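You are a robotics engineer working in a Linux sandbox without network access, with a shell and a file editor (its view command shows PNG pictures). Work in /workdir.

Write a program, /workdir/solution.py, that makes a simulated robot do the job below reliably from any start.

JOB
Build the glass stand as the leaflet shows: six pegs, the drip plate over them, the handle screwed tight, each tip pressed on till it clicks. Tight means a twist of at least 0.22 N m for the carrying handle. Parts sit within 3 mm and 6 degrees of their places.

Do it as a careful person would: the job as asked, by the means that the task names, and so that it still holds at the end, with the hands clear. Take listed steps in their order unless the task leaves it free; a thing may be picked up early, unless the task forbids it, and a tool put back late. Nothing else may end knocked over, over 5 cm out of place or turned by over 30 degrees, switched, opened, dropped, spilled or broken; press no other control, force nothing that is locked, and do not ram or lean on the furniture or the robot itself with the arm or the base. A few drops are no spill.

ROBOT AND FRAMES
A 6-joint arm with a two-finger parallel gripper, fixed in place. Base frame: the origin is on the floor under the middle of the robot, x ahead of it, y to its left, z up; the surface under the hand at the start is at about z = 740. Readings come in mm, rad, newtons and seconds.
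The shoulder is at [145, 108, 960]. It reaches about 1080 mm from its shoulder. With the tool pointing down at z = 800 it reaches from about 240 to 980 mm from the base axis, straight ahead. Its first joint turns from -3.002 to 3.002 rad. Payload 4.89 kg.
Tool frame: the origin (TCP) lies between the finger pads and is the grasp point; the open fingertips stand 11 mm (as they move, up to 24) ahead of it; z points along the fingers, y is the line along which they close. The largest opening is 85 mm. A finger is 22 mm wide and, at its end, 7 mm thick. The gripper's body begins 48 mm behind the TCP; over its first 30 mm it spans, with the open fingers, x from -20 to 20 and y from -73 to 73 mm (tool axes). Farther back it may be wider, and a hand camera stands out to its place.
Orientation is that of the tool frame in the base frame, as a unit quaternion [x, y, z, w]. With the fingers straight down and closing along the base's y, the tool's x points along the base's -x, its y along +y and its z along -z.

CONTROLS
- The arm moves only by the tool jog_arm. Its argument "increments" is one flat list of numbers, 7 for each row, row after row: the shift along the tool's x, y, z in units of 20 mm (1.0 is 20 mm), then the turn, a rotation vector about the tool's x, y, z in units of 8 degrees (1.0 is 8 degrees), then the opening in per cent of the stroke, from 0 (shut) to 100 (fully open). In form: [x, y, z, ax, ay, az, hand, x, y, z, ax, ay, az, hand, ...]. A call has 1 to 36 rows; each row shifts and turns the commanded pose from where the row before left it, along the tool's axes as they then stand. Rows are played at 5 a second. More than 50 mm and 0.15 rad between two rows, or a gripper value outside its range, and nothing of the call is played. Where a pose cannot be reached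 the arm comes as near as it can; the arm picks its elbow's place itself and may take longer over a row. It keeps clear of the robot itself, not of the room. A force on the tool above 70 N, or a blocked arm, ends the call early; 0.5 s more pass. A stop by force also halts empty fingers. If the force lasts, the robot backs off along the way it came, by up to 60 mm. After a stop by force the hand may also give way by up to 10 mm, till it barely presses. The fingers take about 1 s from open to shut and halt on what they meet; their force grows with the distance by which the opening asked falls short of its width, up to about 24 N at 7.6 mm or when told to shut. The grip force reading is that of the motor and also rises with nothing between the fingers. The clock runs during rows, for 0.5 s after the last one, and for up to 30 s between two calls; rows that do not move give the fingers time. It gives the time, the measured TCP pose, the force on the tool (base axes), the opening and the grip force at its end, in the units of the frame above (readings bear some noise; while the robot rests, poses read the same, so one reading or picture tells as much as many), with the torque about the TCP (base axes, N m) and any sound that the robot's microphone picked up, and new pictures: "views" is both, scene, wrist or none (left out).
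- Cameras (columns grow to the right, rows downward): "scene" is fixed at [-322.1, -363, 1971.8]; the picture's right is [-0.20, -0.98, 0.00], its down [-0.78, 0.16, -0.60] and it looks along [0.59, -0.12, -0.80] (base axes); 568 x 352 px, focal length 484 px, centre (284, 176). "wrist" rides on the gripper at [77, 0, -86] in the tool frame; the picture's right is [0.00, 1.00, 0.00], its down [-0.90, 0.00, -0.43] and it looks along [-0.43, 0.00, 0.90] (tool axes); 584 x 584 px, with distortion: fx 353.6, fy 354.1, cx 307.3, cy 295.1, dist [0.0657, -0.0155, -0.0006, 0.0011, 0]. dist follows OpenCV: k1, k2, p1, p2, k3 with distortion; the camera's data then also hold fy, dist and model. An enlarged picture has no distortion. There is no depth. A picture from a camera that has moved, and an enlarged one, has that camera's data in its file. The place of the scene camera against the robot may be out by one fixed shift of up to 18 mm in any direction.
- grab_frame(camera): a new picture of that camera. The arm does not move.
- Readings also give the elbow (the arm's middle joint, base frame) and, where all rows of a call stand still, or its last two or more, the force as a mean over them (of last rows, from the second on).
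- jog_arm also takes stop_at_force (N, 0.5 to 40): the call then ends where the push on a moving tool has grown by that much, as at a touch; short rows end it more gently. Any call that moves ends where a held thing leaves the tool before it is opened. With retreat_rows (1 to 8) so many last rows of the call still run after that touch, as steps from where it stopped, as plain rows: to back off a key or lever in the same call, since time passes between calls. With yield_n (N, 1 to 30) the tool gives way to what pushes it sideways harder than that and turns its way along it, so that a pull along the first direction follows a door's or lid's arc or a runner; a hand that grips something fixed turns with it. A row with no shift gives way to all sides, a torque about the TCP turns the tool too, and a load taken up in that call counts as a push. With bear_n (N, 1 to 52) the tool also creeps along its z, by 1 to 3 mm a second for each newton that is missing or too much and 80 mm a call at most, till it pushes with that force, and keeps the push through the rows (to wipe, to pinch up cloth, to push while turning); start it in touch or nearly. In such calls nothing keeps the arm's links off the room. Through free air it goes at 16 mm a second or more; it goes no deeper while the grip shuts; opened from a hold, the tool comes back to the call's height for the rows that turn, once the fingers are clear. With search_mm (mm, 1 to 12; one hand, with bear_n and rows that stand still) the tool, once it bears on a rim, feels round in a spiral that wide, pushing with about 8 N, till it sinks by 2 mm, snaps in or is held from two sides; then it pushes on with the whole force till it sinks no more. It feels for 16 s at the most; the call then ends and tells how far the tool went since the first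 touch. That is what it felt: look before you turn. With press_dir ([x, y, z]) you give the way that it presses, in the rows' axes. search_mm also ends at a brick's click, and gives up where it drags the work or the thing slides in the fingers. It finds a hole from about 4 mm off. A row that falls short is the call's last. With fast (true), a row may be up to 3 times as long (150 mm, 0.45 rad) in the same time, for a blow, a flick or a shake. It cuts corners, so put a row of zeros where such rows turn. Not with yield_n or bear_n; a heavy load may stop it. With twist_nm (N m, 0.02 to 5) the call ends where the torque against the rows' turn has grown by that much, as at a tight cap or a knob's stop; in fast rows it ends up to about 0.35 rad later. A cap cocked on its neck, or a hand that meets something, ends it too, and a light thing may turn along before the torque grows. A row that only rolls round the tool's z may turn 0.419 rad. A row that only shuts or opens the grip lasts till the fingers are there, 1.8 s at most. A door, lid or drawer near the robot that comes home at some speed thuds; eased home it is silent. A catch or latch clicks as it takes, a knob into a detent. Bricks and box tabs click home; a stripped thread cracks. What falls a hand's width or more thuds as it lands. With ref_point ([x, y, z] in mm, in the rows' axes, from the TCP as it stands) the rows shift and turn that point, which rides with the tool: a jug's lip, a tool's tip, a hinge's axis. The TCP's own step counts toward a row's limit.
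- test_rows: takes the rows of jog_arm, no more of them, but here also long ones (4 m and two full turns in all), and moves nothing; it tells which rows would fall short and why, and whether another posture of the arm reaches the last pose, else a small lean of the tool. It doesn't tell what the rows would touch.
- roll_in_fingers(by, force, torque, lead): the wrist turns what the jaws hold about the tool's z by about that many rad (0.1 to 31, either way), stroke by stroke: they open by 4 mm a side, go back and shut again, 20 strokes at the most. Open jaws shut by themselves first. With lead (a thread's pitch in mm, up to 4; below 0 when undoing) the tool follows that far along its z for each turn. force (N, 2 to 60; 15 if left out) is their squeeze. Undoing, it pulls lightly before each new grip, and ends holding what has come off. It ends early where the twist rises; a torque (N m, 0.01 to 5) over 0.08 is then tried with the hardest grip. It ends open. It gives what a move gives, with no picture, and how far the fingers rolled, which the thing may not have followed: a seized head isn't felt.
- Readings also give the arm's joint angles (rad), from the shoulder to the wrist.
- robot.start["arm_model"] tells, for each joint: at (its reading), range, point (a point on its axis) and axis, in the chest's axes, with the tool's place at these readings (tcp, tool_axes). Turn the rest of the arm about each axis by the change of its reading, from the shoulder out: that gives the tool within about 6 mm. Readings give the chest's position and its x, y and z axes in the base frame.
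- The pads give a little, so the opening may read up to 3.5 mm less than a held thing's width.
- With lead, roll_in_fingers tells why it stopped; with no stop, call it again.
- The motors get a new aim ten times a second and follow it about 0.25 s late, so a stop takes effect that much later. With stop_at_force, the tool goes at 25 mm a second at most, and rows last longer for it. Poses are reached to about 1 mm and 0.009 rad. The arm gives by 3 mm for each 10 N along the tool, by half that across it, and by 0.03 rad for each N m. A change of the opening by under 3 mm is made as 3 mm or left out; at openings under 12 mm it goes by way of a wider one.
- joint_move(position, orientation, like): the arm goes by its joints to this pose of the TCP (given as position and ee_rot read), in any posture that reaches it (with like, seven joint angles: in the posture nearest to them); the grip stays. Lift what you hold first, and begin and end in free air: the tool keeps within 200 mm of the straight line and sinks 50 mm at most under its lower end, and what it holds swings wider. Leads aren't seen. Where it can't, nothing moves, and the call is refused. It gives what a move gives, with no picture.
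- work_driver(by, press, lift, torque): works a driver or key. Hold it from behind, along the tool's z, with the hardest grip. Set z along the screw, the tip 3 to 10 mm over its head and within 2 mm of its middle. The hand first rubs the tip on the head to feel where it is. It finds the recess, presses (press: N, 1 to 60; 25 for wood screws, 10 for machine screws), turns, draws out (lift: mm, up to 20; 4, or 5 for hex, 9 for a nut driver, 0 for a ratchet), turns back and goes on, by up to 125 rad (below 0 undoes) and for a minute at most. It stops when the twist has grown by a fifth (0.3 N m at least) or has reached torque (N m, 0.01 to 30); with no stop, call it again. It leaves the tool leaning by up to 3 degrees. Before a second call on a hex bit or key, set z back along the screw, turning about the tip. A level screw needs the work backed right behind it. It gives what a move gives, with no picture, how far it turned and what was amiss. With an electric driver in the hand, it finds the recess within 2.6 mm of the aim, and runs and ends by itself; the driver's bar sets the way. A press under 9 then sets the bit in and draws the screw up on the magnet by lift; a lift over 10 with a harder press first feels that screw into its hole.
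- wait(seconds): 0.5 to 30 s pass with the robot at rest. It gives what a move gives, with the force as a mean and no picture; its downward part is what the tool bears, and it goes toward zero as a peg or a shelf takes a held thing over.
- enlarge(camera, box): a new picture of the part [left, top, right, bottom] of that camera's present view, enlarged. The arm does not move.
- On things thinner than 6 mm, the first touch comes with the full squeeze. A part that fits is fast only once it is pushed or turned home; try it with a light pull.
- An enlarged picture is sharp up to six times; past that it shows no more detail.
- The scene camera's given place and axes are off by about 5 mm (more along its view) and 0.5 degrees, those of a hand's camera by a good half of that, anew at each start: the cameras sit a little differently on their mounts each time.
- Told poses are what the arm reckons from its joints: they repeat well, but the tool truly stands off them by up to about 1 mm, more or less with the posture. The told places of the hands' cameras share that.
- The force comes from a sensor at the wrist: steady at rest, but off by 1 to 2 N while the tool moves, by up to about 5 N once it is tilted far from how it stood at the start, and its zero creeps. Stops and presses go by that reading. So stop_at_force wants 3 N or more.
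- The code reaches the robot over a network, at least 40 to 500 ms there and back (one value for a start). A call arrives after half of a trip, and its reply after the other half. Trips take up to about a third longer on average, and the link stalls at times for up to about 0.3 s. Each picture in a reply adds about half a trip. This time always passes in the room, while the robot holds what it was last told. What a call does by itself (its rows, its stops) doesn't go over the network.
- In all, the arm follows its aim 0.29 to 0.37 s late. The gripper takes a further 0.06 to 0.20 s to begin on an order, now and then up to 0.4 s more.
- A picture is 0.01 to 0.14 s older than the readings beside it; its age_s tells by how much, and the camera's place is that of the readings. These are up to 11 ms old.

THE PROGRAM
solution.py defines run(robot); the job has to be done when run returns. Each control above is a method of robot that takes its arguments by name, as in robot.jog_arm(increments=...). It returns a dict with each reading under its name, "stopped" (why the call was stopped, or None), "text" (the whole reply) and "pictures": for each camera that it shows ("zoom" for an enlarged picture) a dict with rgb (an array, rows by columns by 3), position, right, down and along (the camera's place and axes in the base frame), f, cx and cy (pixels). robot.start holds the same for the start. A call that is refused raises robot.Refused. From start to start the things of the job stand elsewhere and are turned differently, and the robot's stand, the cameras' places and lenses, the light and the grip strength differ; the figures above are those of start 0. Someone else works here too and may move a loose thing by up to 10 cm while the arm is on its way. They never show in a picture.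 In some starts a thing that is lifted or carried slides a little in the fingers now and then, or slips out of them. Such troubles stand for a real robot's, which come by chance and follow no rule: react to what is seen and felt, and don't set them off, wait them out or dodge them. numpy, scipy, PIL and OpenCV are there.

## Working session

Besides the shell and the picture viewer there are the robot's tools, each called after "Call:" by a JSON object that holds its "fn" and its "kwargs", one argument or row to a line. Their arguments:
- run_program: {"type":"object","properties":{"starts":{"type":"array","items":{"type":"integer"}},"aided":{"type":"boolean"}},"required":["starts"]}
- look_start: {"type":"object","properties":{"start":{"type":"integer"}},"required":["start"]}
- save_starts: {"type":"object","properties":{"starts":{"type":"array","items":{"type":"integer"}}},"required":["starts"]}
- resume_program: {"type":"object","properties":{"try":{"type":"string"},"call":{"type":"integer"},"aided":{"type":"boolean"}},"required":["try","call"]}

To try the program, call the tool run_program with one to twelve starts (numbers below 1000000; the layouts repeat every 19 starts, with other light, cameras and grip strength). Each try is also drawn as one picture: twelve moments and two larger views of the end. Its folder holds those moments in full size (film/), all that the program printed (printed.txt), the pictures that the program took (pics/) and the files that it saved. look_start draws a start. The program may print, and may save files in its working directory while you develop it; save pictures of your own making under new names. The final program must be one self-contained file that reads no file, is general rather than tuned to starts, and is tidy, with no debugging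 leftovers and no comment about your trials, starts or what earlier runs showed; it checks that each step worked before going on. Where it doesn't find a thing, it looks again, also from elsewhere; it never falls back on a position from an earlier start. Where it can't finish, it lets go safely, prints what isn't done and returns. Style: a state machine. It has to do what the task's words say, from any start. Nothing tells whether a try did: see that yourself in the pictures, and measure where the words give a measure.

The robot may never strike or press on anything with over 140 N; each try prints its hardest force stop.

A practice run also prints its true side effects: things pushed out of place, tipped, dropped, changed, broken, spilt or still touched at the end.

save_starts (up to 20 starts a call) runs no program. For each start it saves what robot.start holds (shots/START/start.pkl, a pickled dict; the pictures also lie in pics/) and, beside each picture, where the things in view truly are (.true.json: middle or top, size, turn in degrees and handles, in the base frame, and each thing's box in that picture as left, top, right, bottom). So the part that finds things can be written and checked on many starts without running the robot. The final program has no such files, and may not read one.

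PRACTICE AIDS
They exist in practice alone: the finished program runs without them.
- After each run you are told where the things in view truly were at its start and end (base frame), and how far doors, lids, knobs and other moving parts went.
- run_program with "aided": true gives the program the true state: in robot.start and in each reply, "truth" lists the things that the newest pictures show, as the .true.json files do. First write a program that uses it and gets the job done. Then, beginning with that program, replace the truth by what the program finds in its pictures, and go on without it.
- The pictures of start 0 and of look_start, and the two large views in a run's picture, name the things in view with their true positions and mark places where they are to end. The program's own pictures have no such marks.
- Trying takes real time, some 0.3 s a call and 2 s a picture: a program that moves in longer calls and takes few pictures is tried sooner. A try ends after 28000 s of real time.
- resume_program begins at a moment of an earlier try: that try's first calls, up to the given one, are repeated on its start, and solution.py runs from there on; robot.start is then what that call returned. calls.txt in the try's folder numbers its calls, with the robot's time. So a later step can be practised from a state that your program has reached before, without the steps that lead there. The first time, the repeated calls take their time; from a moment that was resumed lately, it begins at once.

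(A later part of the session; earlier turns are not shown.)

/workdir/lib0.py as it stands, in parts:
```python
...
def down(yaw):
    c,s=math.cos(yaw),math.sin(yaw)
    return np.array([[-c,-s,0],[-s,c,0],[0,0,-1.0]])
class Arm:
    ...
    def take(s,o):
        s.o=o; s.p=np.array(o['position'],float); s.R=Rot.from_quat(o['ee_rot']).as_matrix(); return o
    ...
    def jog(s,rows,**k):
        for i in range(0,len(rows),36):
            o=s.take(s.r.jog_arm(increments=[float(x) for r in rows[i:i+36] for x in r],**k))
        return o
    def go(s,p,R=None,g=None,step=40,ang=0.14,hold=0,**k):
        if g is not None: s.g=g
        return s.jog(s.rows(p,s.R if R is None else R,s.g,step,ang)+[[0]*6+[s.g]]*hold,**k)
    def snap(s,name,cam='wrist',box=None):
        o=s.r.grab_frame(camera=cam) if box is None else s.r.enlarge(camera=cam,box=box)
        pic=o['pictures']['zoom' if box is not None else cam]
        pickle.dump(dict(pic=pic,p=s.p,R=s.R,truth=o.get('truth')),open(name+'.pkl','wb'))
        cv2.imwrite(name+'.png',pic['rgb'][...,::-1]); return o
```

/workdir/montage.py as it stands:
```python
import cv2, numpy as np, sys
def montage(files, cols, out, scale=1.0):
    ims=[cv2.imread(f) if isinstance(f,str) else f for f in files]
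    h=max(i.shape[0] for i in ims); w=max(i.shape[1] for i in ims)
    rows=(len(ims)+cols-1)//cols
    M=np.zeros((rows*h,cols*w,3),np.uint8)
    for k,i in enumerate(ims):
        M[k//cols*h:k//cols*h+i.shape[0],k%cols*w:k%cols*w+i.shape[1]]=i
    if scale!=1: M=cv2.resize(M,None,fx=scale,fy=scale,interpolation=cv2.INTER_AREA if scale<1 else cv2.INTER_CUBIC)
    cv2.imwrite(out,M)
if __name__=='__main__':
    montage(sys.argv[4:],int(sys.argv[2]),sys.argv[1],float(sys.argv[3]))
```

Call:
{"fn": "run_program", "kwargs": {
  "starts": [2],
  "aided": true
}}

```text
start 2: the program ran to its end; ended at 10 s after 14 calls; force stops 0; side effects: none; picture: runs/003_start2/film.png
truly, at the start (base frame, mm): chrome peg middle [434.0, -624.0, 813.0], turned -135.0 degrees; chrome peg middle [398.0, -660.0, 813.0], turned -135.0 degrees; chrome peg middle [363.0, -695.0, 813.0], turned -135.0 degrees; chrome peg middle [469.0, -660.0, 813.0], turned -135.0 degrees; chrome peg middle [434.0, -695.0, 813.0], turned -135.0 degrees; chrome peg middle [398.0, -730.0, 813.0], turned -135.0 degrees; drip plate middle [748.0, -276.0, 752.0], turned 139.0 degrees; carrying handle middle [457.0, -274.0, 752.0], turned -133.0 degrees; peg tip middle [425.0, -350.0, 750.0], turned -82.0 degrees; peg tip middle [296.0, -515.0, 750.0], turned -138.0 degrees; peg tip middle [302.0, -575.0, 750.0], turned 94.0 degrees; peg tip middle [353.0, -530.0, 750.0], turned 85.0 degrees; peg tip middle [424.0, -546.0, 750.0], turned -119.0 degrees; peg tip middle [265.0, -658.0, 750.0], turned -173.0 degrees
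truly, at the end (base frame, mm): chrome peg middle [434.0, -624.0, 813.0], turned -135.0 degrees; chrome peg middle [398.0, -660.0, 813.0], turned -135.0 degrees; chrome peg middle [363.0, -695.0, 813.0], turned -135.0 degrees; chrome peg middle [469.0, -660.0, 813.0], turned -135.0 degrees; chrome peg middle [434.0, -695.0, 813.0], turned -135.0 degrees; chrome peg middle [398.0, -730.0, 813.0], turned -135.0 degrees; drip plate middle [748.0, -276.0, 752.0], turned 139.0 degrees; carrying handle middle [457.0, -274.0, 752.0], turned -133.0 degrees; peg tip middle [425.0, -350.0, 750.0], turned -82.0 degrees; peg tip middle [296.0, -515.0, 750.0], turned -138.0 degrees; peg tip middle [302.0, -575.0, 750.0], turned 94.0 degrees; peg tip middle [353.0, -530.0, 750.0], turned 85.0 degrees; peg tip middle [424.0, -546.0, 750.0], turned -119.0 degrees; peg tip middle [265.0, -658.0, 750.0], turned -173.0 degrees; glass stand base middle [564.0, -465.0, 771.0], turned -135.0 degrees; leaflet middle [726.0, -707.0, 873.0], turned -145.0 degrees
 -135.0, 'tilt': 0, 'foot_top_z': [745.0, 882.0]}, {'name': 'chrome peg', 'centre': [434.0, -695.0, 813.0], 'size': [18.0, 18.0, 137.0], 'yaw': -135.0, 'tilt': 0, 'foot_top_z': [745.0, 882.0]}, {'name': 'chrome peg', 'centre': [398.0, -730.0, 813.0], 'size': [18.0, 18.0, 137.0], 'yaw': -135.0, 'tilt': 0, 'foot_top_z': [745.0, 882.0]}, {'name': 'drip plate', 'centre': [748.0, -276.0, 752.0], 'size': [216.0, 216.0, 24.0], 'yaw': 139.0, 'tilt': 0, 'foot_top_z': [740.0, 764.0]}, {'name': 'carrying handle', 'centre': [457.0, -274.0, 752.0], 'size': [36.0, 36.0, 151.0], 'yaw': -133.0, 'tilt': 84, 'foot_top_z': [723.0, 782.0]}, {'name': 'peg tip', 'centre': [425.0, -350.0, 750.0], 'size': [25.0, 25.0, 21.0], 'yaw': -82.0, 'tilt': 0, 'foot_top_z':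 [740.0, 761.0]}, {'name': 'peg tip', 'centre': [296.0, -515.0, 750.0], 'size': [25.0, 25.0, 21.0], 'yaw': -138.0, 'tilt': 0, 'foot_top_z': [740.0, 761.0]}, {'name': 'peg tip', 'centre': [302.0, -575.0, 750.0], 'size': [25.0, 25.0, 21.0], 'yaw': 94.0, 'tilt': 0, 'foot_top_z': [740.0, 761.0]}, {'name': 'peg tip', 'centre': [353.0, -530.0, 750.0], 'size': [25.0, 25.0, 21.0], 'yaw': 85.0, 'tilt': 0, 'foot_top_z': [740.0, 761.0]}, {'name': 'peg tip', 'centre': [424.0, -546.0, 750.0], 'size': [25.0, 25.0, 21.0], 'yaw': -119.0, 'tilt': 0, 'foot_top_z': [740.0, 761.0]}, {'name': 'peg tip', 'centre': [265.0, -658.0, 750.0], 'size': [25.0, 25.0, 21.0], 'yaw': -173.0, 'tilt': 0, 'foot_top_z': [740.0, 761.0]}, {'name': 'glass stand base', 'centre': [564.0, -465.0, 771.0], 'size': [220.0, 220.0, 62.0], 'yaw': -135.0, 'tilt': 0, 'foot_top_z': [740.0, 802.0]}, {'name': 'leaflet', 'centre': [726.0, -707.0, 873.0], 'size': [420.0, 193.0, 265.0], 'yaw': -145.0, 'tilt': 0, 'foot_top_z': [740.0, 1005.0]}]
1.97 times; it has an f, cx and cy of its own {'position': array([ 483.8, -385.8, 1026.7]), 'right': array([0.7085, 0.7057, 0.0019]), 'down': array([ 0.3457, -0.3494,  0.8709]), 'along': array([ 0.6152, -0.6163, -0.4916]), 'f': 695.9, 'cx': 306.3, 'cy': 282.3, 'age_s': 0.046, 'rgb': (584, 584, 3)}
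clock: 9.6
position: [400.5, -660.6, 980.1]
ee_rot: [0.382, 0.924, 0.0, 0.001]
contact_force: [-1.4, -0.2, 0.9]
wrist_torque: [0.02, -0.17, -0.02]
grip_width: 85.3
gripper_force: 0.0
joint angles: [-1.278, 0.621, 0.0, 1.164, 1.785, 1.569, -0.494]
elbow: [138.0, -235.1, 1306.0]
joints allow a turn about the tool's z of: [3.491, -2.443]
chest position: [0.1, -0.0, 960.0]
chest axes: [[1.0, -0.0001, 0.0], [0.0001, 1.0, 0.0001], [0.0, -0.0001, 1.0]]
```

```bash
cd /workdir/runs/003_start2; ls -R . | head -60; cat calls.txt; cut -c1-700 printed.txt
```

```text
.:
base_s.pkl
base_s.png
calls.txt
film
film.png
handle_s.pkl
handle_s.png
leaf_s.pkl
leaf_s.png
pegs_s.pkl
pegs_s.png
pics
plate_s.pkl
plate_s.png
printed.txt
solution.py
w0.pkl
w0.png
w1.pkl
w1.png
w2.pkl
w2.png
w2z.pkl
w2z.png
w3.pkl
w3.png

./film:
00_0s.png
01_0s.png
02_0s.png
03_5s.png
04_5s.png
05_5s.png
06_5s.png
07_5s.png
08_5s.png
09_10s.png
10_10s.png
11_10s.png

./pics:
000_scene.json
000_scene.png
000_wrist.json
000_wrist.png
001_zoom.json
001_zoom.png
002_zoom.json
002_zoom.png
003_zoom.json
003_zoom.png
004_zoom.json
004_zoom.png
005_zoom.json
005_zoom.png
007_wrist.json
007_wrist.png
010_wrist.json
1 0.1 s enlarge
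2 0.2 s enlarge
3 0.3 s enlarge
4 0.4 s enlarge
5 0.5 s enlarge
6 3.5 s jog_arm
7 3.6 s grab_frame
8 5.4 s jog_arm
9 5.4 s grab_frame
10 7.2 s jog_arm
11 7.3 s grab_frame
12 7.4 s enlarge
13 9.6 s jog_arm
14 9.7 s grab_frame
/workdir/runs/003_start2 True
dict_keys(['stopped', 'text', 'clock', 'position', 'ee_rot', 'contact_force', 'wrist_torque', 'grip_width', 'gripper_force', 'joint angles', 'elbow', 'chest position', 'chest axes', 'truth', 'pictures', 'arm_model'])
[{'name': 'chrome peg', 'centre': [434.0, -624.0, 813.0], 'size': [18.0, 18.0, 137.0], 'yaw': -135.0, 'tilt': 0, 'foot_top_z': [745.0, 882.0]}, {'name': 'chrome peg', 'centre': [398.0, -660.0, 813.0], 'size': [18.0, 18.0, 137.0], 'yaw': -135.0, 'tilt': 0, 'foot_top_z': [745.0, 882.0]}, {'name': 'chrome peg', 'centre': [363.0, -695.0, 813.0], 'size': [18.0, 18.0, 137.0], 'yaw': -135.0, 'tilt': 0, 'foot_top_z': [745.0, 882.0]}, {'name': 'chrome peg', 'centre': [469.0, -660.0, 813.0], 'size': [18.0, 18.0, 137.0], 'yaw': -135.0, 'tilt': 0, 'foot_top_z': [745.0, 882.0]}, {'name': 'chrome peg', 'centre': [434.0, -695.0, 813.0], 'size': [18.0, 18.0, 137.0], 'yaw': -135.0, 'tilt': 0, 'foot_top_z': [
dict_keys(['stopped', 'text', '1.85 times; it has an f, cx and cy of its own', 'truth', 'pictures']) 1.85 times; it has an f, cx and cy of its own {'position': array([ 743.3,  312.3, 1401.3]), 'right': array([-0.9518,  0.3069,  0.    ]), 'down': array([ 0.178 ,  0.552 , -0.8146]), 'along': array([-0.25  , -0.7753, -0.58  ]), 'f': 809.0, 'cx': 526.1, 'cy': 270.5, 'age_s': 0.035, 'rgb': (352, 568, 3)}
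clock: 3.5
position: [450.2, -349.4, 1050.1]
ee_rot: [0.381, 0.925, 0.0, -0.001]
contact_force: [-0.5, -0.5, 0.6]
wrist_torque: [0.06, -0.1, 0.01]
grip_width: 85.3
gripper_force: 0.1
joint angles: [-0.99, 0.061, 0.0, 1.747, 1.806, 1.573, -0.208]
elbow: [80.1, -17.9, 1384.0]
joints allow a turn about the tool's z of: [3.142, -2.793]
chest position: [0.1, 0.2, 960.0]
chest axes: [[1.0, 0.0001, 0.0], [-0.0001, 1.0, 0.0], [0.0, 0.0, 1.0]]
clock: 5.4
position: [563.9, -465.6, 950.7]
ee_rot: [0.384, 0.923, 0.001, -0.001]
contact_force: [-0.6, -0.3, 0.0]
wrist_torque: [0.02, -0.07, 0.01]
grip_width: 85.3
gripper_force: 0.0
joint angles: [-0.942, 0.508, 0.0, 1.424, 1.93, 1.569, -0.154]
elbow: [187.0, -163.0, 1331.9]
joints allow a turn about the tool's z of: [3.142, -2.793]
chest position: [0.1, 0.1, 960.0]
chest axes: [[1.0, 0.0, 0.0], [0.0, 1.0, 0.0], [0.0, 0.0, 1.0]]
clock: 7.2
position: [563.2, -464.9, 1000.0]
ee_rot: [0.366, 0.88, -0.115, 0.279]
contact_force: [0.3, -0.7, -0.7]
wrist_torque: [0.06, -0.03, 0.04]
grip_width: 85.3
gripper_force: 0.0
joint angles: [-0.983, 0.3, 0.0, 1.88, 2.784, 1.457, -0.159]
elbow: [135.9, -101.1, 1366.1]
joints allow a turn about the tool's z of: [3.142, -2.793]
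chest position: [0.1, 0.1, 960.0]
chest axes: [[1.0, 0.0, 0.0], [0.0, 1.0, 0.0], [0.0, 0.0, 1.0]]
[{'name': 'chrome peg', 'centre': [434.0, -624.0, 813.0], 'size': [18.0, 18.0, 137.0], 'yaw': -135.0, 'tilt': 0, 'foot_top_z': [745.0, 882.0]}, {'name': 'chrome peg', 'centre': [398.0, -660.0, 813.0], 'size': [18.0, 18.0, 137.0], 'yaw': -135.0, 'tilt': 0, 'foot_top_z': [745.0, 882.0]}, {'name': 'chrome peg', 'centre': [363.0, -695.0, 813.0], 'size': [18.0, 18.0, 137.0], 'yaw': -135.0, 'tilt': 0, 'foot_top_z': [745.0, 882.0]}, {'name': 'chrome peg', 'centre': [469.0, -660.0, 813.0], 'size': [18.0, 18.0, 137.0], 'yaw': -135.0, 'tilt': 0, 'foot_top_z': [745.0, 882.0]}, {'name': 'chrome peg', 'centre': [434.0, -695.0, 813.0], 'size': [18.0, 18.0, 137.0], 'yaw': -135.0, 'tilt': 0, 'foot_top_z': [
1.97 times; it has an f, cx and cy of its own {'position': array([ 483.8, -385.8, 1026.7]), 'right': array([0.7085, 0.7057, 0.0019]), 'down': array([ 0.3457, -0.3494,  0.8709]), 'along': array([ 0.6152, -0.6163, -0.4916]), 'f': 695.9, 'cx': 306.3, 'cy': 282.3, 'age_s': 0.046, 'rgb': (584, 584, 3)}
clock: 9.6
position: [400.5, -660.6, 980.1]
ee_rot: [0.382, 0.924, 0.0, 0.001]
contact_force: [-1.4, -0.2, 0.9]
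wrist_torque: [0.02, -0.17, -0.02]
grip_width: 85.3
gripper_force: 0.0
joint angles: [-1.278, 0.621, 0.0, 1.164, 1.785, 1.569, -0.494]
elbow: [138.0, -235.1, 1306.0]
joints allow a turn about the tool's z of: [3.491, -2.443]
chest position: [0.1, -0.0, 960.0]
chest axes: [[1.0, -0.0001, 0.0], [0.0001, 1.0, 0.0001], [0.0, -0.0001, 1.0]]
```

View /workdir/runs/003_start2/film.png

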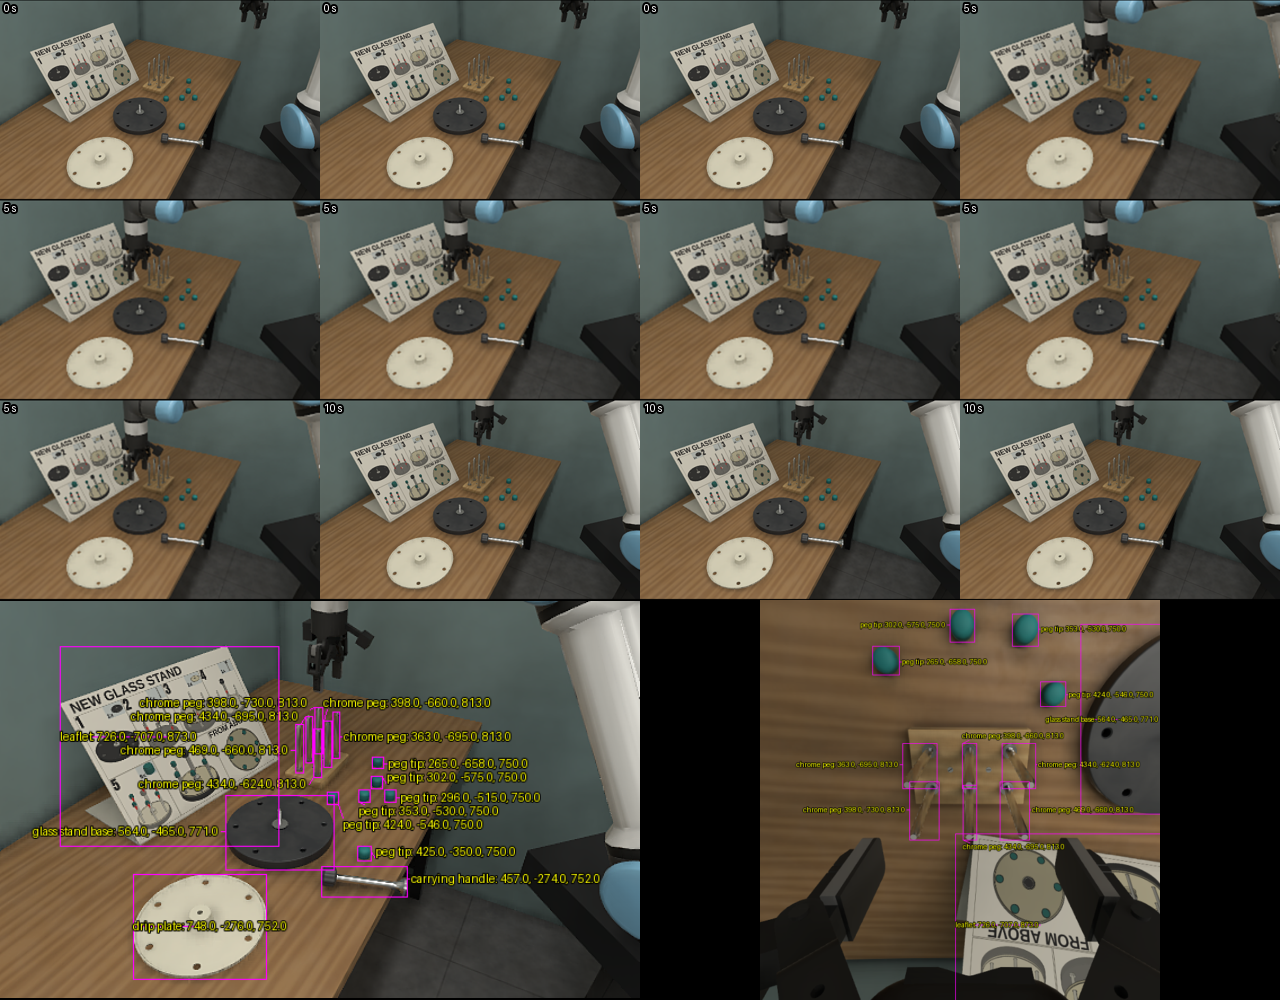

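```bash
cd /workdir/runs/003_start2; python3 ../../montage.py ../../m1.png 3 1 leaf_s.png pegs_s.png base_s.png handle_s.png plate_s.png; python3 ../../montage.py ../../m2.png 3 1 w0.png w1.png w2.png w2z.png w3.png
```

```text
(no output)
```

View /workdir/m1.png

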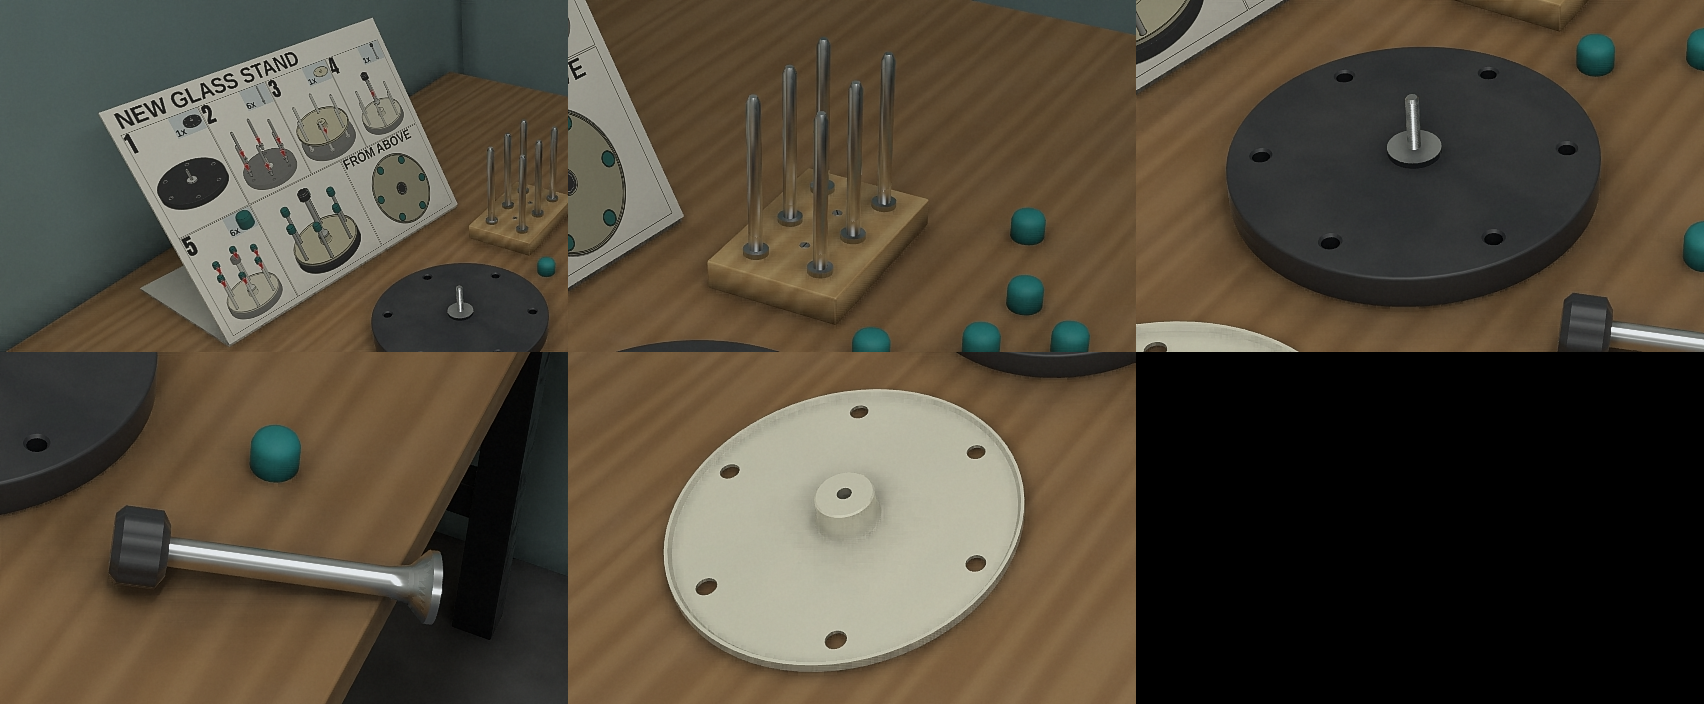

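View /workdir/m2.png

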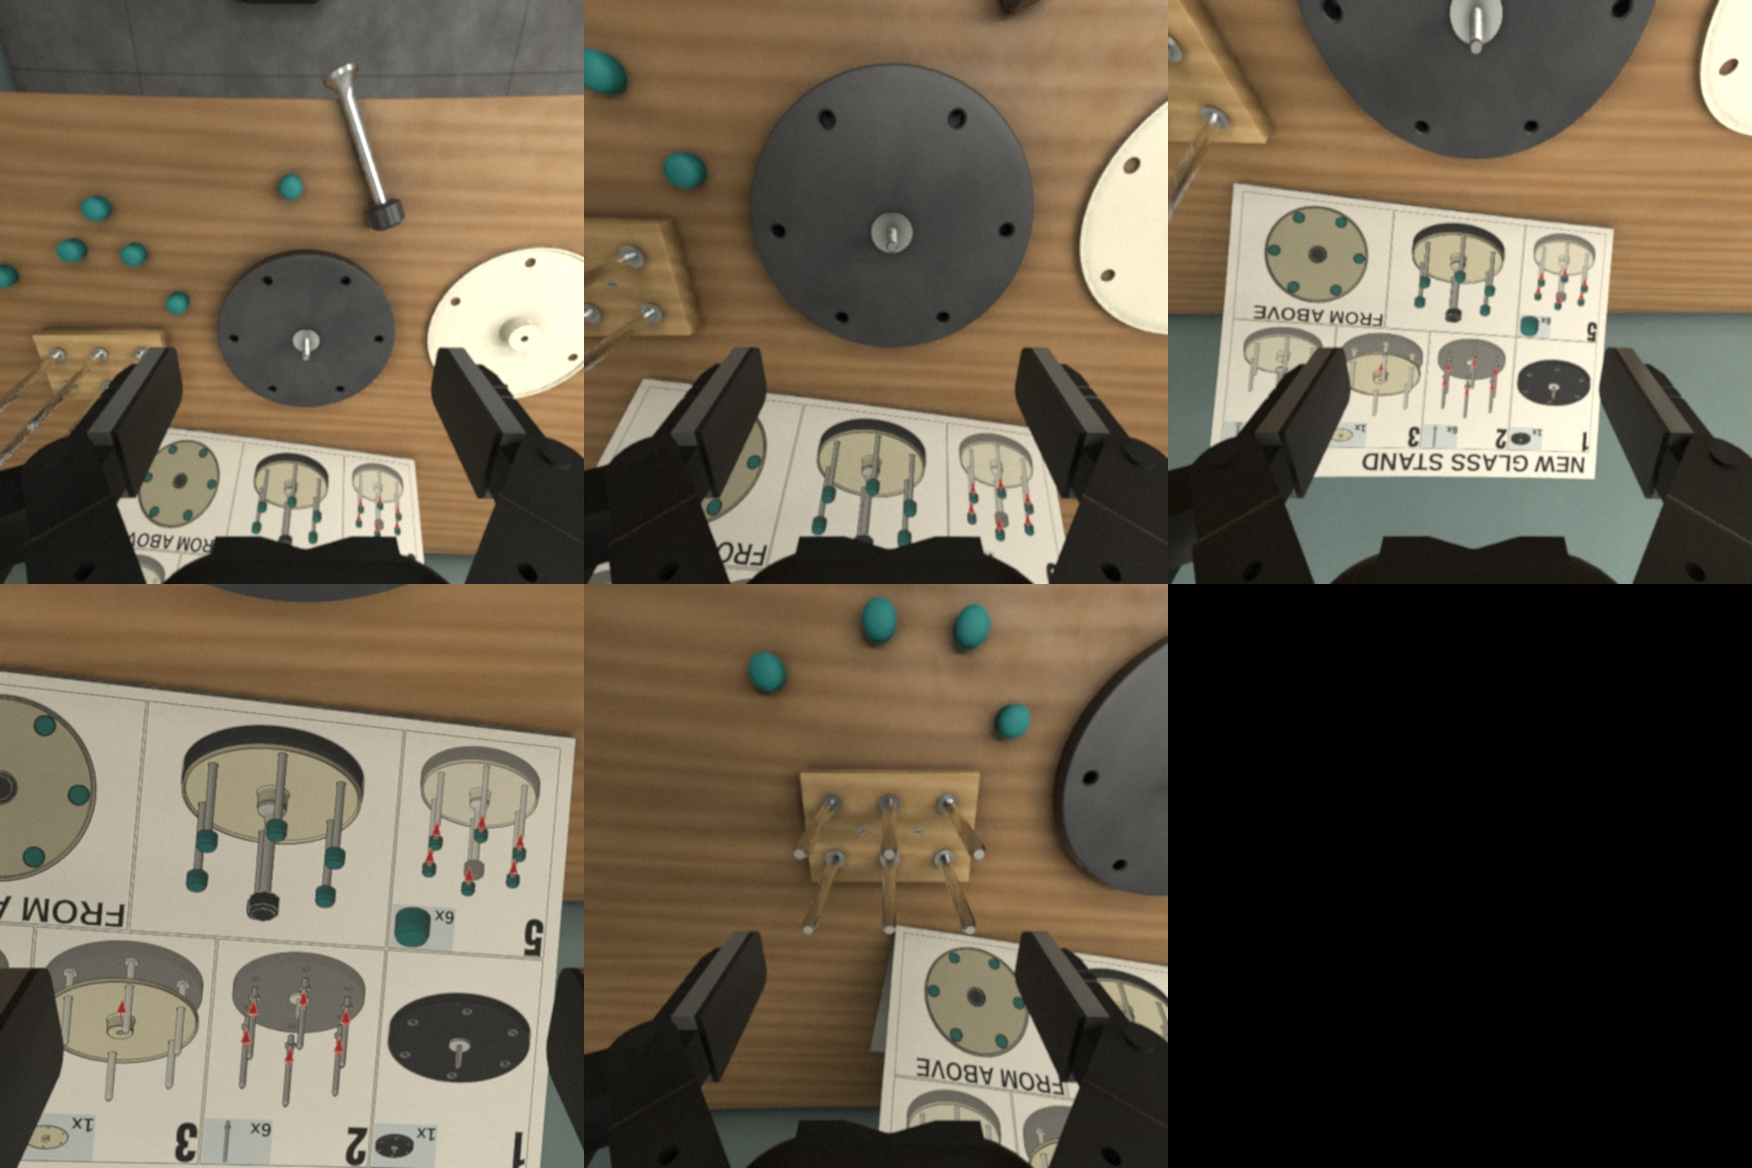

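```bash
cd /workdir; cat lib0.py > solution.py; cat >> solution.py <<'E'
def proj(pic,P):
    d=np.asarray(P,float)-pic['position']; z=d@pic['along']
    return np.array([pic['cx']+pic['f']*(d@pic['right'])/z,pic['cy']+pic['f']*(d@pic['down'])/z])
def run(robot):
    a=Arm(robot)
    R=down(math.radians(-45))
    def rep(tag,p,R):
        print(tag,a.o['clock'],np.round(a.p-p,2),np.round(Rot.from_matrix(a.R@R.T).as_rotvec(),4),a.o['contact_force'],a.o['grip_width'])
    P=np.array([520,-330,950.])
    a.go([450,-350,1050],R); a.go(P,R); rep('go',P,R)
    for i in range(3): a.jog([[0]*6+[100]]); rep('zero',P,R)
    a.take(robot.wait(seconds=1)); rep('wait',P,R); print(a.o['text'])
    for i in range(4): a.go(P,R); rep('corr',P,R)
    for d in [0.2,0.2,0.2,0.5,0.5,1,1,-1,-1,-0.5,-0.5]:
        a.jog([[d/20,0,0,0,0,0,100]]); print(d,np.round(R.T@(a.p-P),2))
    for d in [0.2,0.2,0.2,0.5,0.5,1,1,-1,-1,-0.5,-0.5]:
        a.jog([[0,d/20,0,0,0,0,100]]); print(d,np.round(R.T@(a.p-P),2))
    sc=robot.start['pictures']['scene']
    for k,(yaw,g) in enumerate([(-20,100),(-110,100),(-110,35),(-110,0)]):
        a.go(P,down(math.radians(yaw)),g=g,hold=5); rep('yaw',P,down(math.radians(yaw)))
        c=proj(sc,P+[0,0,70]); a.snap(f'g{k}','scene',[int(c[0]-110),max(0,int(c[1]-70)),int(c[0]+110),int(c[1]+70)])
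        a.snap(f'gw{k}')
    B=np.array([564,-465,0.])
    for k,(yaw,z) in enumerate([(-45,900),(-135,900),(45,900),(110,900),(-45,830),(-45,1000)]):
        Rk=down(math.radians(yaw)); a.go(B+[0,0,z]-Rk[:,0]*20,Rk,g=100,hold=2); a.snap(f'b{k}'); print(a.o['joint angles'])
    print(robot.test_rows(increments=[0,0,0,0,0,50,100]))
E
```

```text
(no output)
```

Call:
{"fn": "run_program", "kwargs": {
  "starts": [2]
}}

```text
start 2: the program ran to its end; ended at 58 s after 57 calls; force stops 0; side effects: none; picture: runs/004_start2/film.png
truly, at the start (base frame, mm): chrome peg middle [434.0, -624.0, 813.0], turned -135.0 degrees; chrome peg middle [398.0, -660.0, 813.0], turned -135.0 degrees; chrome peg middle [363.0, -695.0, 813.0], turned -135.0 degrees; chrome peg middle [469.0, -660.0, 813.0], turned -135.0 degrees; chrome peg middle [434.0, -695.0, 813.0], turned -135.0 degrees; chrome peg middle [398.0, -730.0, 813.0], turned -135.0 degrees; drip plate middle [748.0, -276.0, 752.0], turned 139.0 degrees; carrying handle middle [457.0, -274.0, 752.0], turned -133.0 degrees; peg tip middle [425.0, -350.0, 750.0], turned -82.0 degrees; peg tip middle [296.0, -515.0, 750.0], turned -138.0 degrees; peg tip middle [302.0, -575.0, 750.0], turned 94.0 degrees; peg tip middle [353.0, -530.0, 750.0], turned 85.0 degrees; peg tip middle [424.0, -546.0, 750.0], turned -119.0 degrees; peg tip middle [265.0, -658.0, 750.0], turned -173.0 degrees
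truly, at the end (base frame, mm): chrome peg middle [434.0, -624.0, 813.0], turned -135.0 degrees; chrome peg middle [398.0, -660.0, 813.0], turned -135.0 degrees; chrome peg middle [363.0, -695.0, 813.0], turned -135.0 degrees; chrome peg middle [469.0, -660.0, 813.0], turned -135.0 degrees; chrome peg middle [434.0, -695.0, 813.0], turned -135.0 degrees; chrome peg middle [398.0, -730.0, 813.0], turned -135.0 degrees; drip plate middle [748.0, -276.0, 752.0], turned 139.0 degrees; carrying handle middle [457.0, -274.0, 752.0], turned -133.0 degrees; peg tip middle [425.0, -350.0, 750.0], turned -82.0 degrees; peg tip middle [296.0, -515.0, 750.0], turned -138.0 degrees; peg tip middle [302.0, -575.0, 750.0], turned 94.0 degrees; peg tip middle [353.0, -530.0, 750.0], turned 85.0 degrees; peg tip middle [424.0, -546.0, 750.0], turned -119.0 degrees; peg tip middle [265.0, -658.0, 750.0], turned -173.0 degrees; glass stand base middle [564.0, -465.0, 771.0], turned -135.0 degrees; leaflet middle [726.0, -707.0, 873.0], turned -145.0 degrees
go 4.5 [-0.8  0.  -0.2] [ 0.0008  0.0018 -0.0005] [-0.8, -0.2, 0.3] 85.3
zero 5.5 [-1.  -0.3 -0.2] [ 0.      0.     -0.0005] [-1.0, -0.1, 0.4] 85.3
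zero 6.4 [-1.  -0.3 -0.2] [ 0.      0.     -0.0005] [-1.1, -0.2, 0.1] 85.3
zero 7.3 [-1.  -0.3 -0.2] [ 0.      0.     -0.0005] [-1.0, -0.1, 0.4] 85.3
wait 8.9 [-1.  -0.3 -0.2] [ 0.      0.     -0.0005] [-1.1, -0.2, 0.4] 85.3
clock: 8.9
position: [519.0, -330.3, 949.8]
ee_rot: [0.383, 0.924, 0.0, 0.0]
contact_force: [-1.1, -0.2, 0.4]
mean force: [-1.05, -0.15, 0.38]
wrist_torque: [0.01, -0.16, 0.01]
grip_width: 85.3
gripper_force: 0.2
joint angles: [-0.862, 0.241, 0.0, 1.81, 2.051, 1.571, -0.077]
elbow: [130.9, -72.9, 1372.9]
chest position: [0.1, 0.1, 960.0]
chest axes: [[1.0, 0.0, 0.0], [0.0, 1.0, 0.0], [0.0, 0.0, 1.0]]
corr 9.8 [0.3 0.6 0. ] [ 0.      0.     -0.0005] [-1.0, 0.0, 0.7] 85.3
corr 10.8 [-0.2 -0.4 -0.3] [ 0.      0.     -0.0005] [-1.3, -0.2, 1.2] 85.3
corr 11.7 [-0.1 -0.4  0.6] [ 0.      0.     -0.0005] [-0.4, 0.0, 0.7] 85.3
corr 12.6 [ 0.4  0.5 -0.2] [ 0.      0.     -0.0005] [-0.5, -0.2, 0.6] 85.3
0.2 [-0.    0.57  0.1 ]
0.2 [-0.    0.57  0.1 ]
0.2 [-0.    0.57  0.1 ]
0.5 [1.13 0.   0.1 ]
0.5 [1.13 0.14 0.2 ]
1 [2.4  0.57 0.  ]
1 [ 3.39 -0.14  0.  ]
-1 [2.4  0.57 0.2 ]
-1 [1.63 0.92 0.2 ]
-0.5 [ 1.06 -0.07  0.1 ]
-0.5 [1.2  0.21 0.  ]
0.2 [0.21 0.78 0.2 ]
0.2 [0.21 0.78 0.1 ]
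0.2 [0.21 0.78 0.1 ]
0.5 [0.85 1.7  0.1 ]
0.5 [0.85 1.7  0.1 ]
1 [0.21 3.18 0.2 ]
1 [0.78 4.17 0.2 ]
-1 [0.07 3.04 0.3 ]
-1 [0.49 1.77 0.  ]
-0.5 [0.49 2.05 0.2 ]
-0.5 [0.14 1.13 0.2 ]
yaw 35.5 [-0.3  0.3  0.2] [0.     0.     0.0073] [-0.1, -0.2, 0.0] 85.3
yaw 39.9 [-0.4  0.3  0.3] [ 0.0016  0.0011 -0.0036] [-0.5, -0.1, 0.8] 85.3
yaw 42.0 [-0.4  0.3  0.3] [0.0016 0.0011 0.0053] [-0.6, 0.3, 0.3] 29.6
yaw 44.2 [ 0.4  0.  -0.5] [ 0.0016  0.0011 -0.0036] [-0.6, -0.1, 0.5] 0.0
[-0.941, 0.597, 0.0, 1.422, 2.025, 1.564, -0.152]
[-0.969, 0.553, 0.0, 1.491, 2.046, 1.576, 1.389]
[-0.942, 0.553, 0.0, 1.489, 2.037, 1.569, 3.061]
[-0.942, 0.555, 0.0, 1.487, 2.037, 1.569, 3.061]
[-0.944, 0.555, 0.0, 1.491, 2.04, 1.569, 3.058]
[-0.946, 0.553, 0.0, 1.489, 2.037, 1.569, 3.058]
{'stopped': None, 'text': 'would fall short: row 1 (row 1: joint 6 at its end (1 is at the shoulder); short by 1.0 mm and 6.964 rad; another posture of the arm reaches the last pose)', 'would fall short': 'row 1 (row 1: joint 6 at its end (1 is at the shoulder); short by 1.0 mm and 6.964 rad; another posture of the arm reaches the last pose)', 'pictures': {}}
```

```bash
cd /workdir/runs/004_start2; python3 ../../montage.py ../../m1.png 2 1.3 g0.png g1.png g2.png g3.png; python3 ../../montage.py ../../m2.png 3 1 gw1.png gw2.png gw3.png b0.png b1.png b2.png
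```

```text
(no output)
```

View /workdir/m1.png

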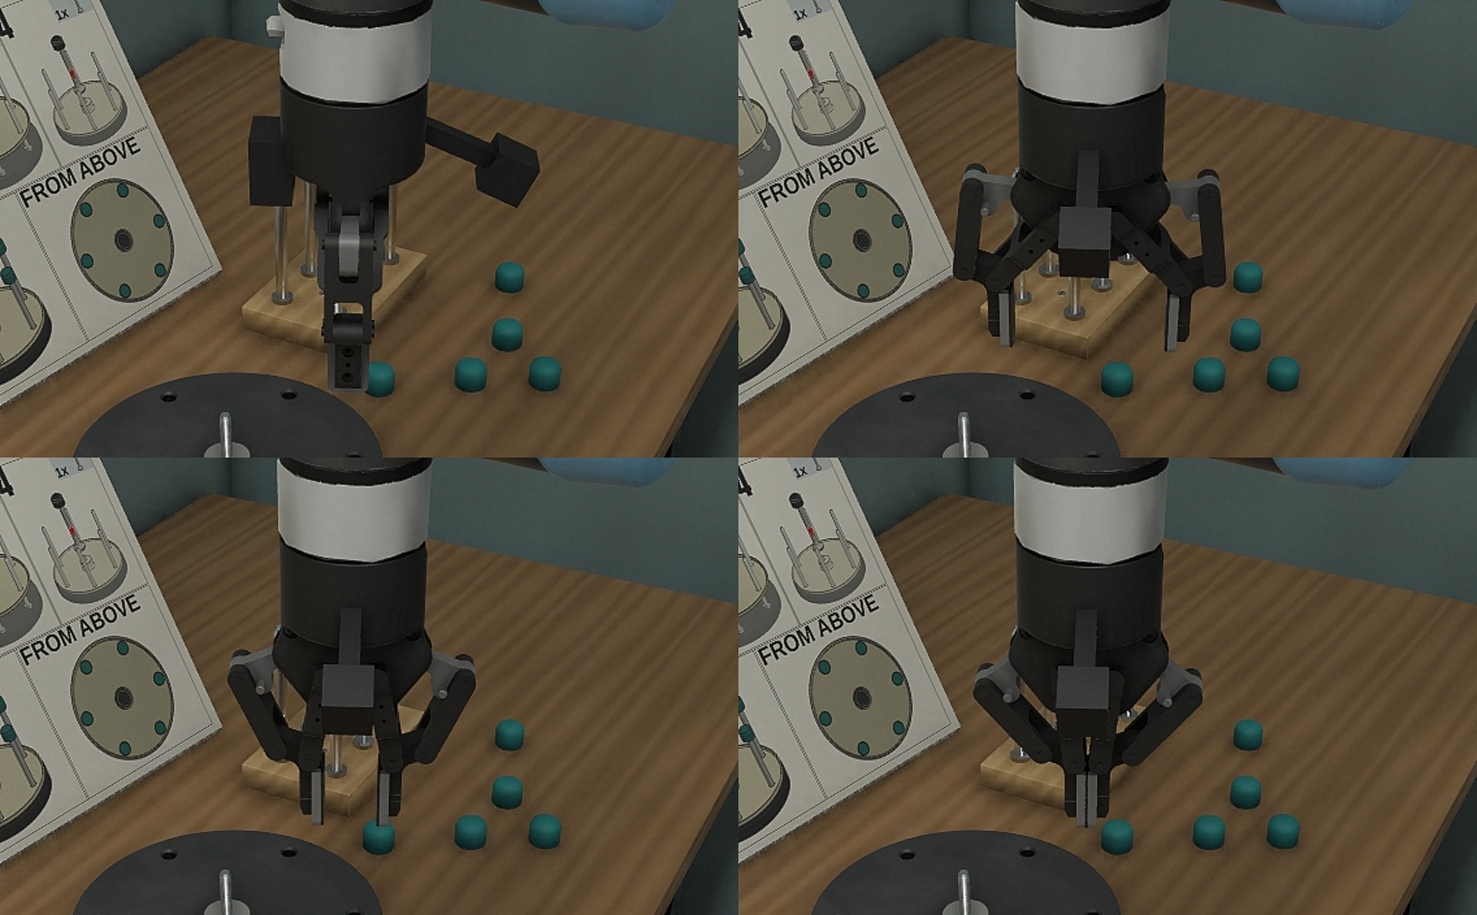

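View /workdir/m2.png

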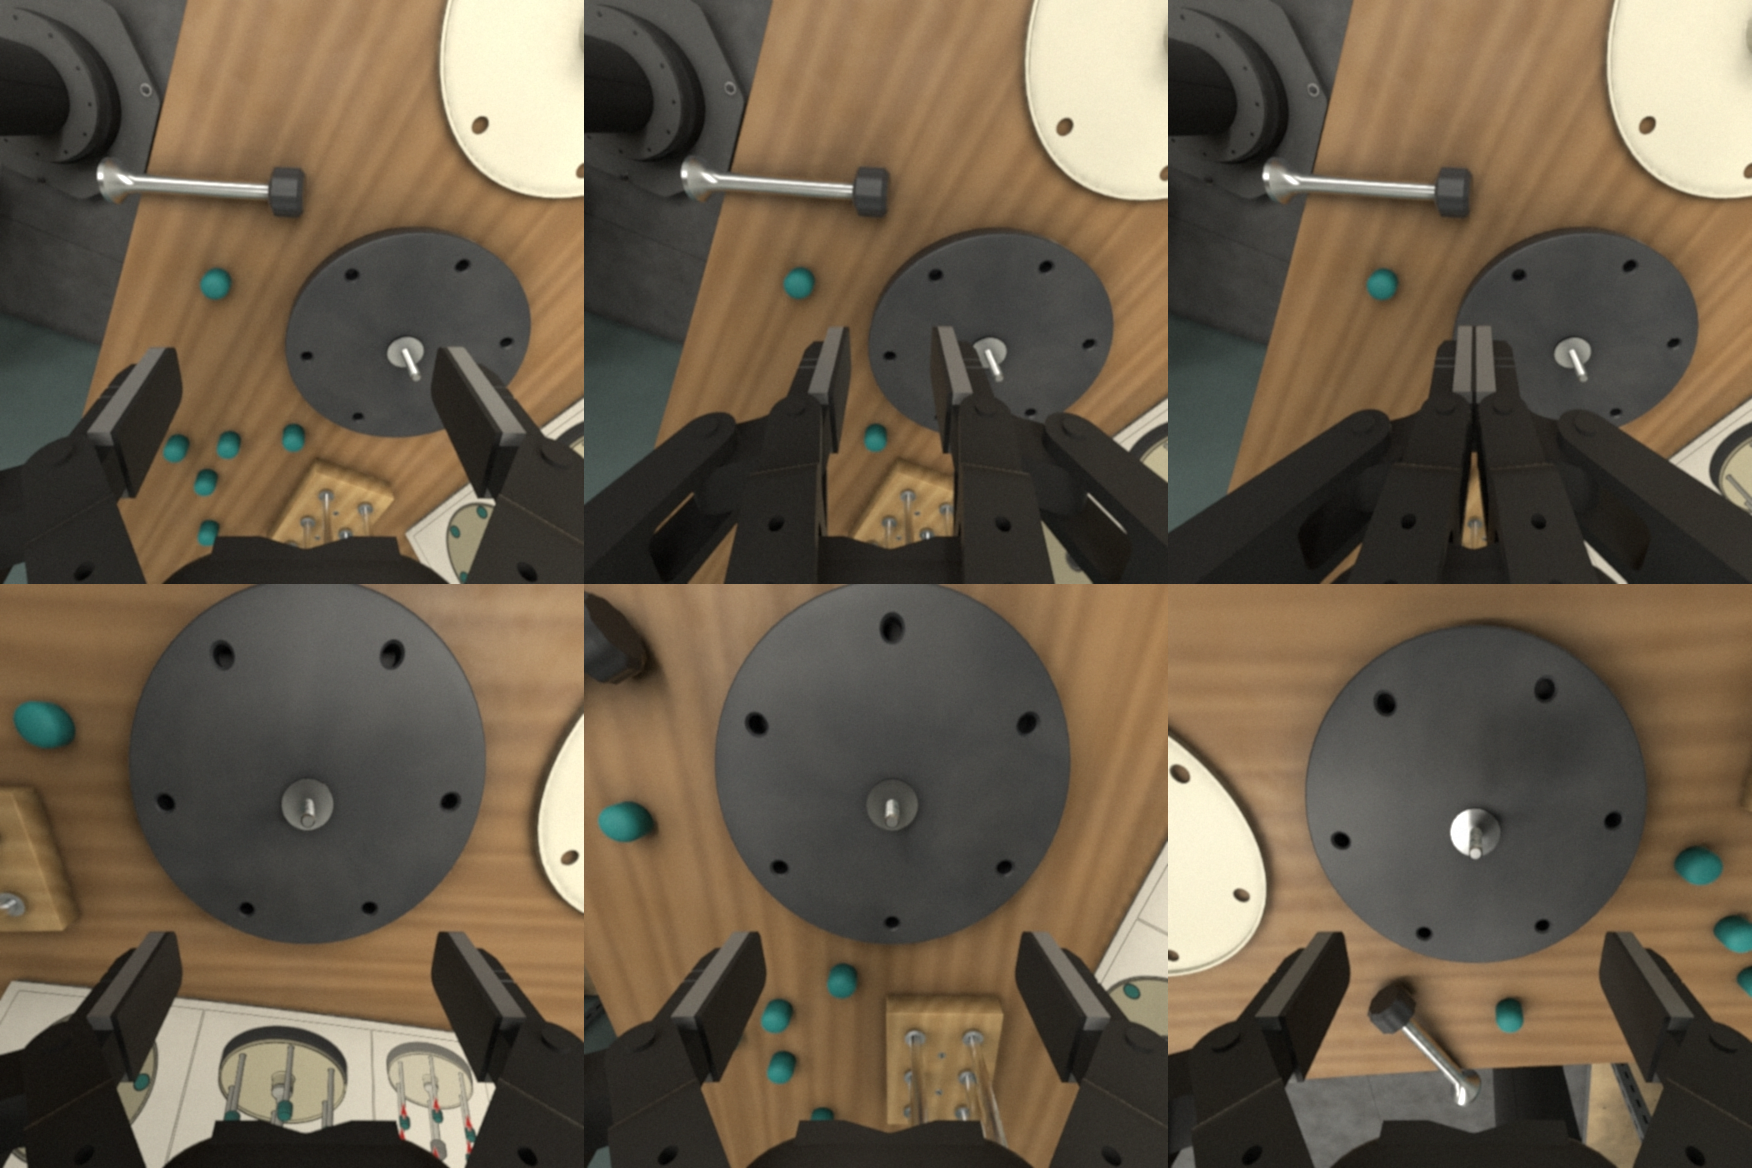

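```bash
cd /workdir; cat > vis0.py <<'E'
import numpy as np, cv2, pickle, json, math
class View:
    def __init__(s,pic):
        s.rgb=pic['rgb']; s.C=np.array(pic['position'],float)
        M=np.array([pic['right'],pic['down'],pic['along']],float).T
        u,_,vt=np.linalg.svd(M); s.R=u@vt
        s.f=np.array([pic['f'],pic.get('fy',pic['f'])]); s.c=np.array([pic['cx'],pic['cy']]); s.d=np.array(pic.get('dist',[0]*5),float)
    def project(s,P):
        q=(np.asarray(P,float)-s.C)@s.R; x=q[...,0]/q[...,2]; y=q[...,1]/q[...,2]
        k1,k2,p1,p2,k3=s.d; r2=x*x+y*y; g=1+r2*(k1+r2*(k2+r2*k3))
        return np.stack([x*g+2*p1*x*y+p2*(r2+2*x*x),y*g+p1*(r2+2*y*y)+2*p2*x*y],-1)*s.f+s.c
    def ray(s,uv):
        uv=np.asarray(uv,float); K=np.array([[s.f[0],0,s.c[0]],[0,s.f[1],s.c[1]],[0,0,1]])
        n=cv2.undistortPoints(uv.reshape(-1,1,2),K,s.d).reshape(uv.shape)
        return np.concatenate([n,np.ones(n.shape[:-1]+(1,))],-1)@s.R.T
    def plane(s,O,ex,ey,w,h,res):
        a=np.arange(-w,w+1e-6,res); b=np.arange(-h,h+1e-6,res)
        P=np.asarray(O,float)+a[None,:,None]*np.asarray(ex,float)+b[:,None,None]*np.asarray(ey,float)
        uv=s.project(P).astype(np.float32)
        return cv2.remap(s.rgb,uv[...,0],uv[...,1],cv2.INTER_CUBIC)
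def load(f):
    if f.endswith('.pkl'): return View(pickle.load(open(f,'rb'))['pic'])
    p=json.load(open(f[:-4]+'.json')); p['rgb']=cv2.imread(f)[...,::-1].copy(); return View(p)
def grid(im,w,h,res,step=10):
    im=np.ascontiguousarray(im[...,::-1]); o=im.copy()
    for v in range(-int(w//step)*step,int(w)+1,step):
        x=int(round((v+w)/res)); cv2.line(o,(x,0),(x,im.shape[0]),(0,255,255),1); cv2.putText(im,str(v),(x+2,12),0,0.35,(0,255,255),1)
    for v in range(-int(h//step)*step,int(h)+1,step):
        y=int(round((v+h)/res)); cv2.line(o,(0,y),(im.shape[1],y),(0,255,255),1); cv2.putText(im,str(v),(2,y-2),0,0.35,(0,255,255),1)
    return cv2.addWeighted(im,0.8,o,0.2,0)
E
python3 - <<'E'
import sys; sys.path.insert(0,'/workdir')
from vis0 import *; from montage import montage
d='/workdir/runs/003_start2/'
def side(f,O,w,h,res):
    v=load(d+f); t=np.array(O)-v.C; t[2]=0; t/=np.linalg.norm(t); ex=np.array([t[1],-t[0],0])
    return grid(v.plane(O,ex,[0,0,-1],w,h,res),w,h,res)
a=side('pegs_s.pkl',[434,-624,820],40,80,0.2)
b=side('base_s.pkl',[564,-465,780],40,80,0.2)
c=side('plate_s.pkl',[748,-276,760],40,80,0.2)
e=side('handle_s.pkl',[425,-350,760],40,80,0.2)
montage([a,b,c,e],4,'/workdir/m1.png')
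v=load('/workdir/runs/004_start2/b0.pkl'); s=math.sqrt(.5)
a=grid(v.plane([564,-465,760],[s,s,0],[s,-s,0],120,120,0.3),120,120,0.3)
v=load('/workdir/runs/004_start2/gw1.pkl'); y=math.radians(-43)
b=grid(v.plane([457,-274,752],[-math.cos(y+math.pi/2-math.pi/2),-math.sin(y),0] ,[-math.sin(y),math.cos(y),0],100,100,0.25),100,100,0.25)
montage([a,b],2,'/workdir/m2.png')
E
```

```text
(no output)
```

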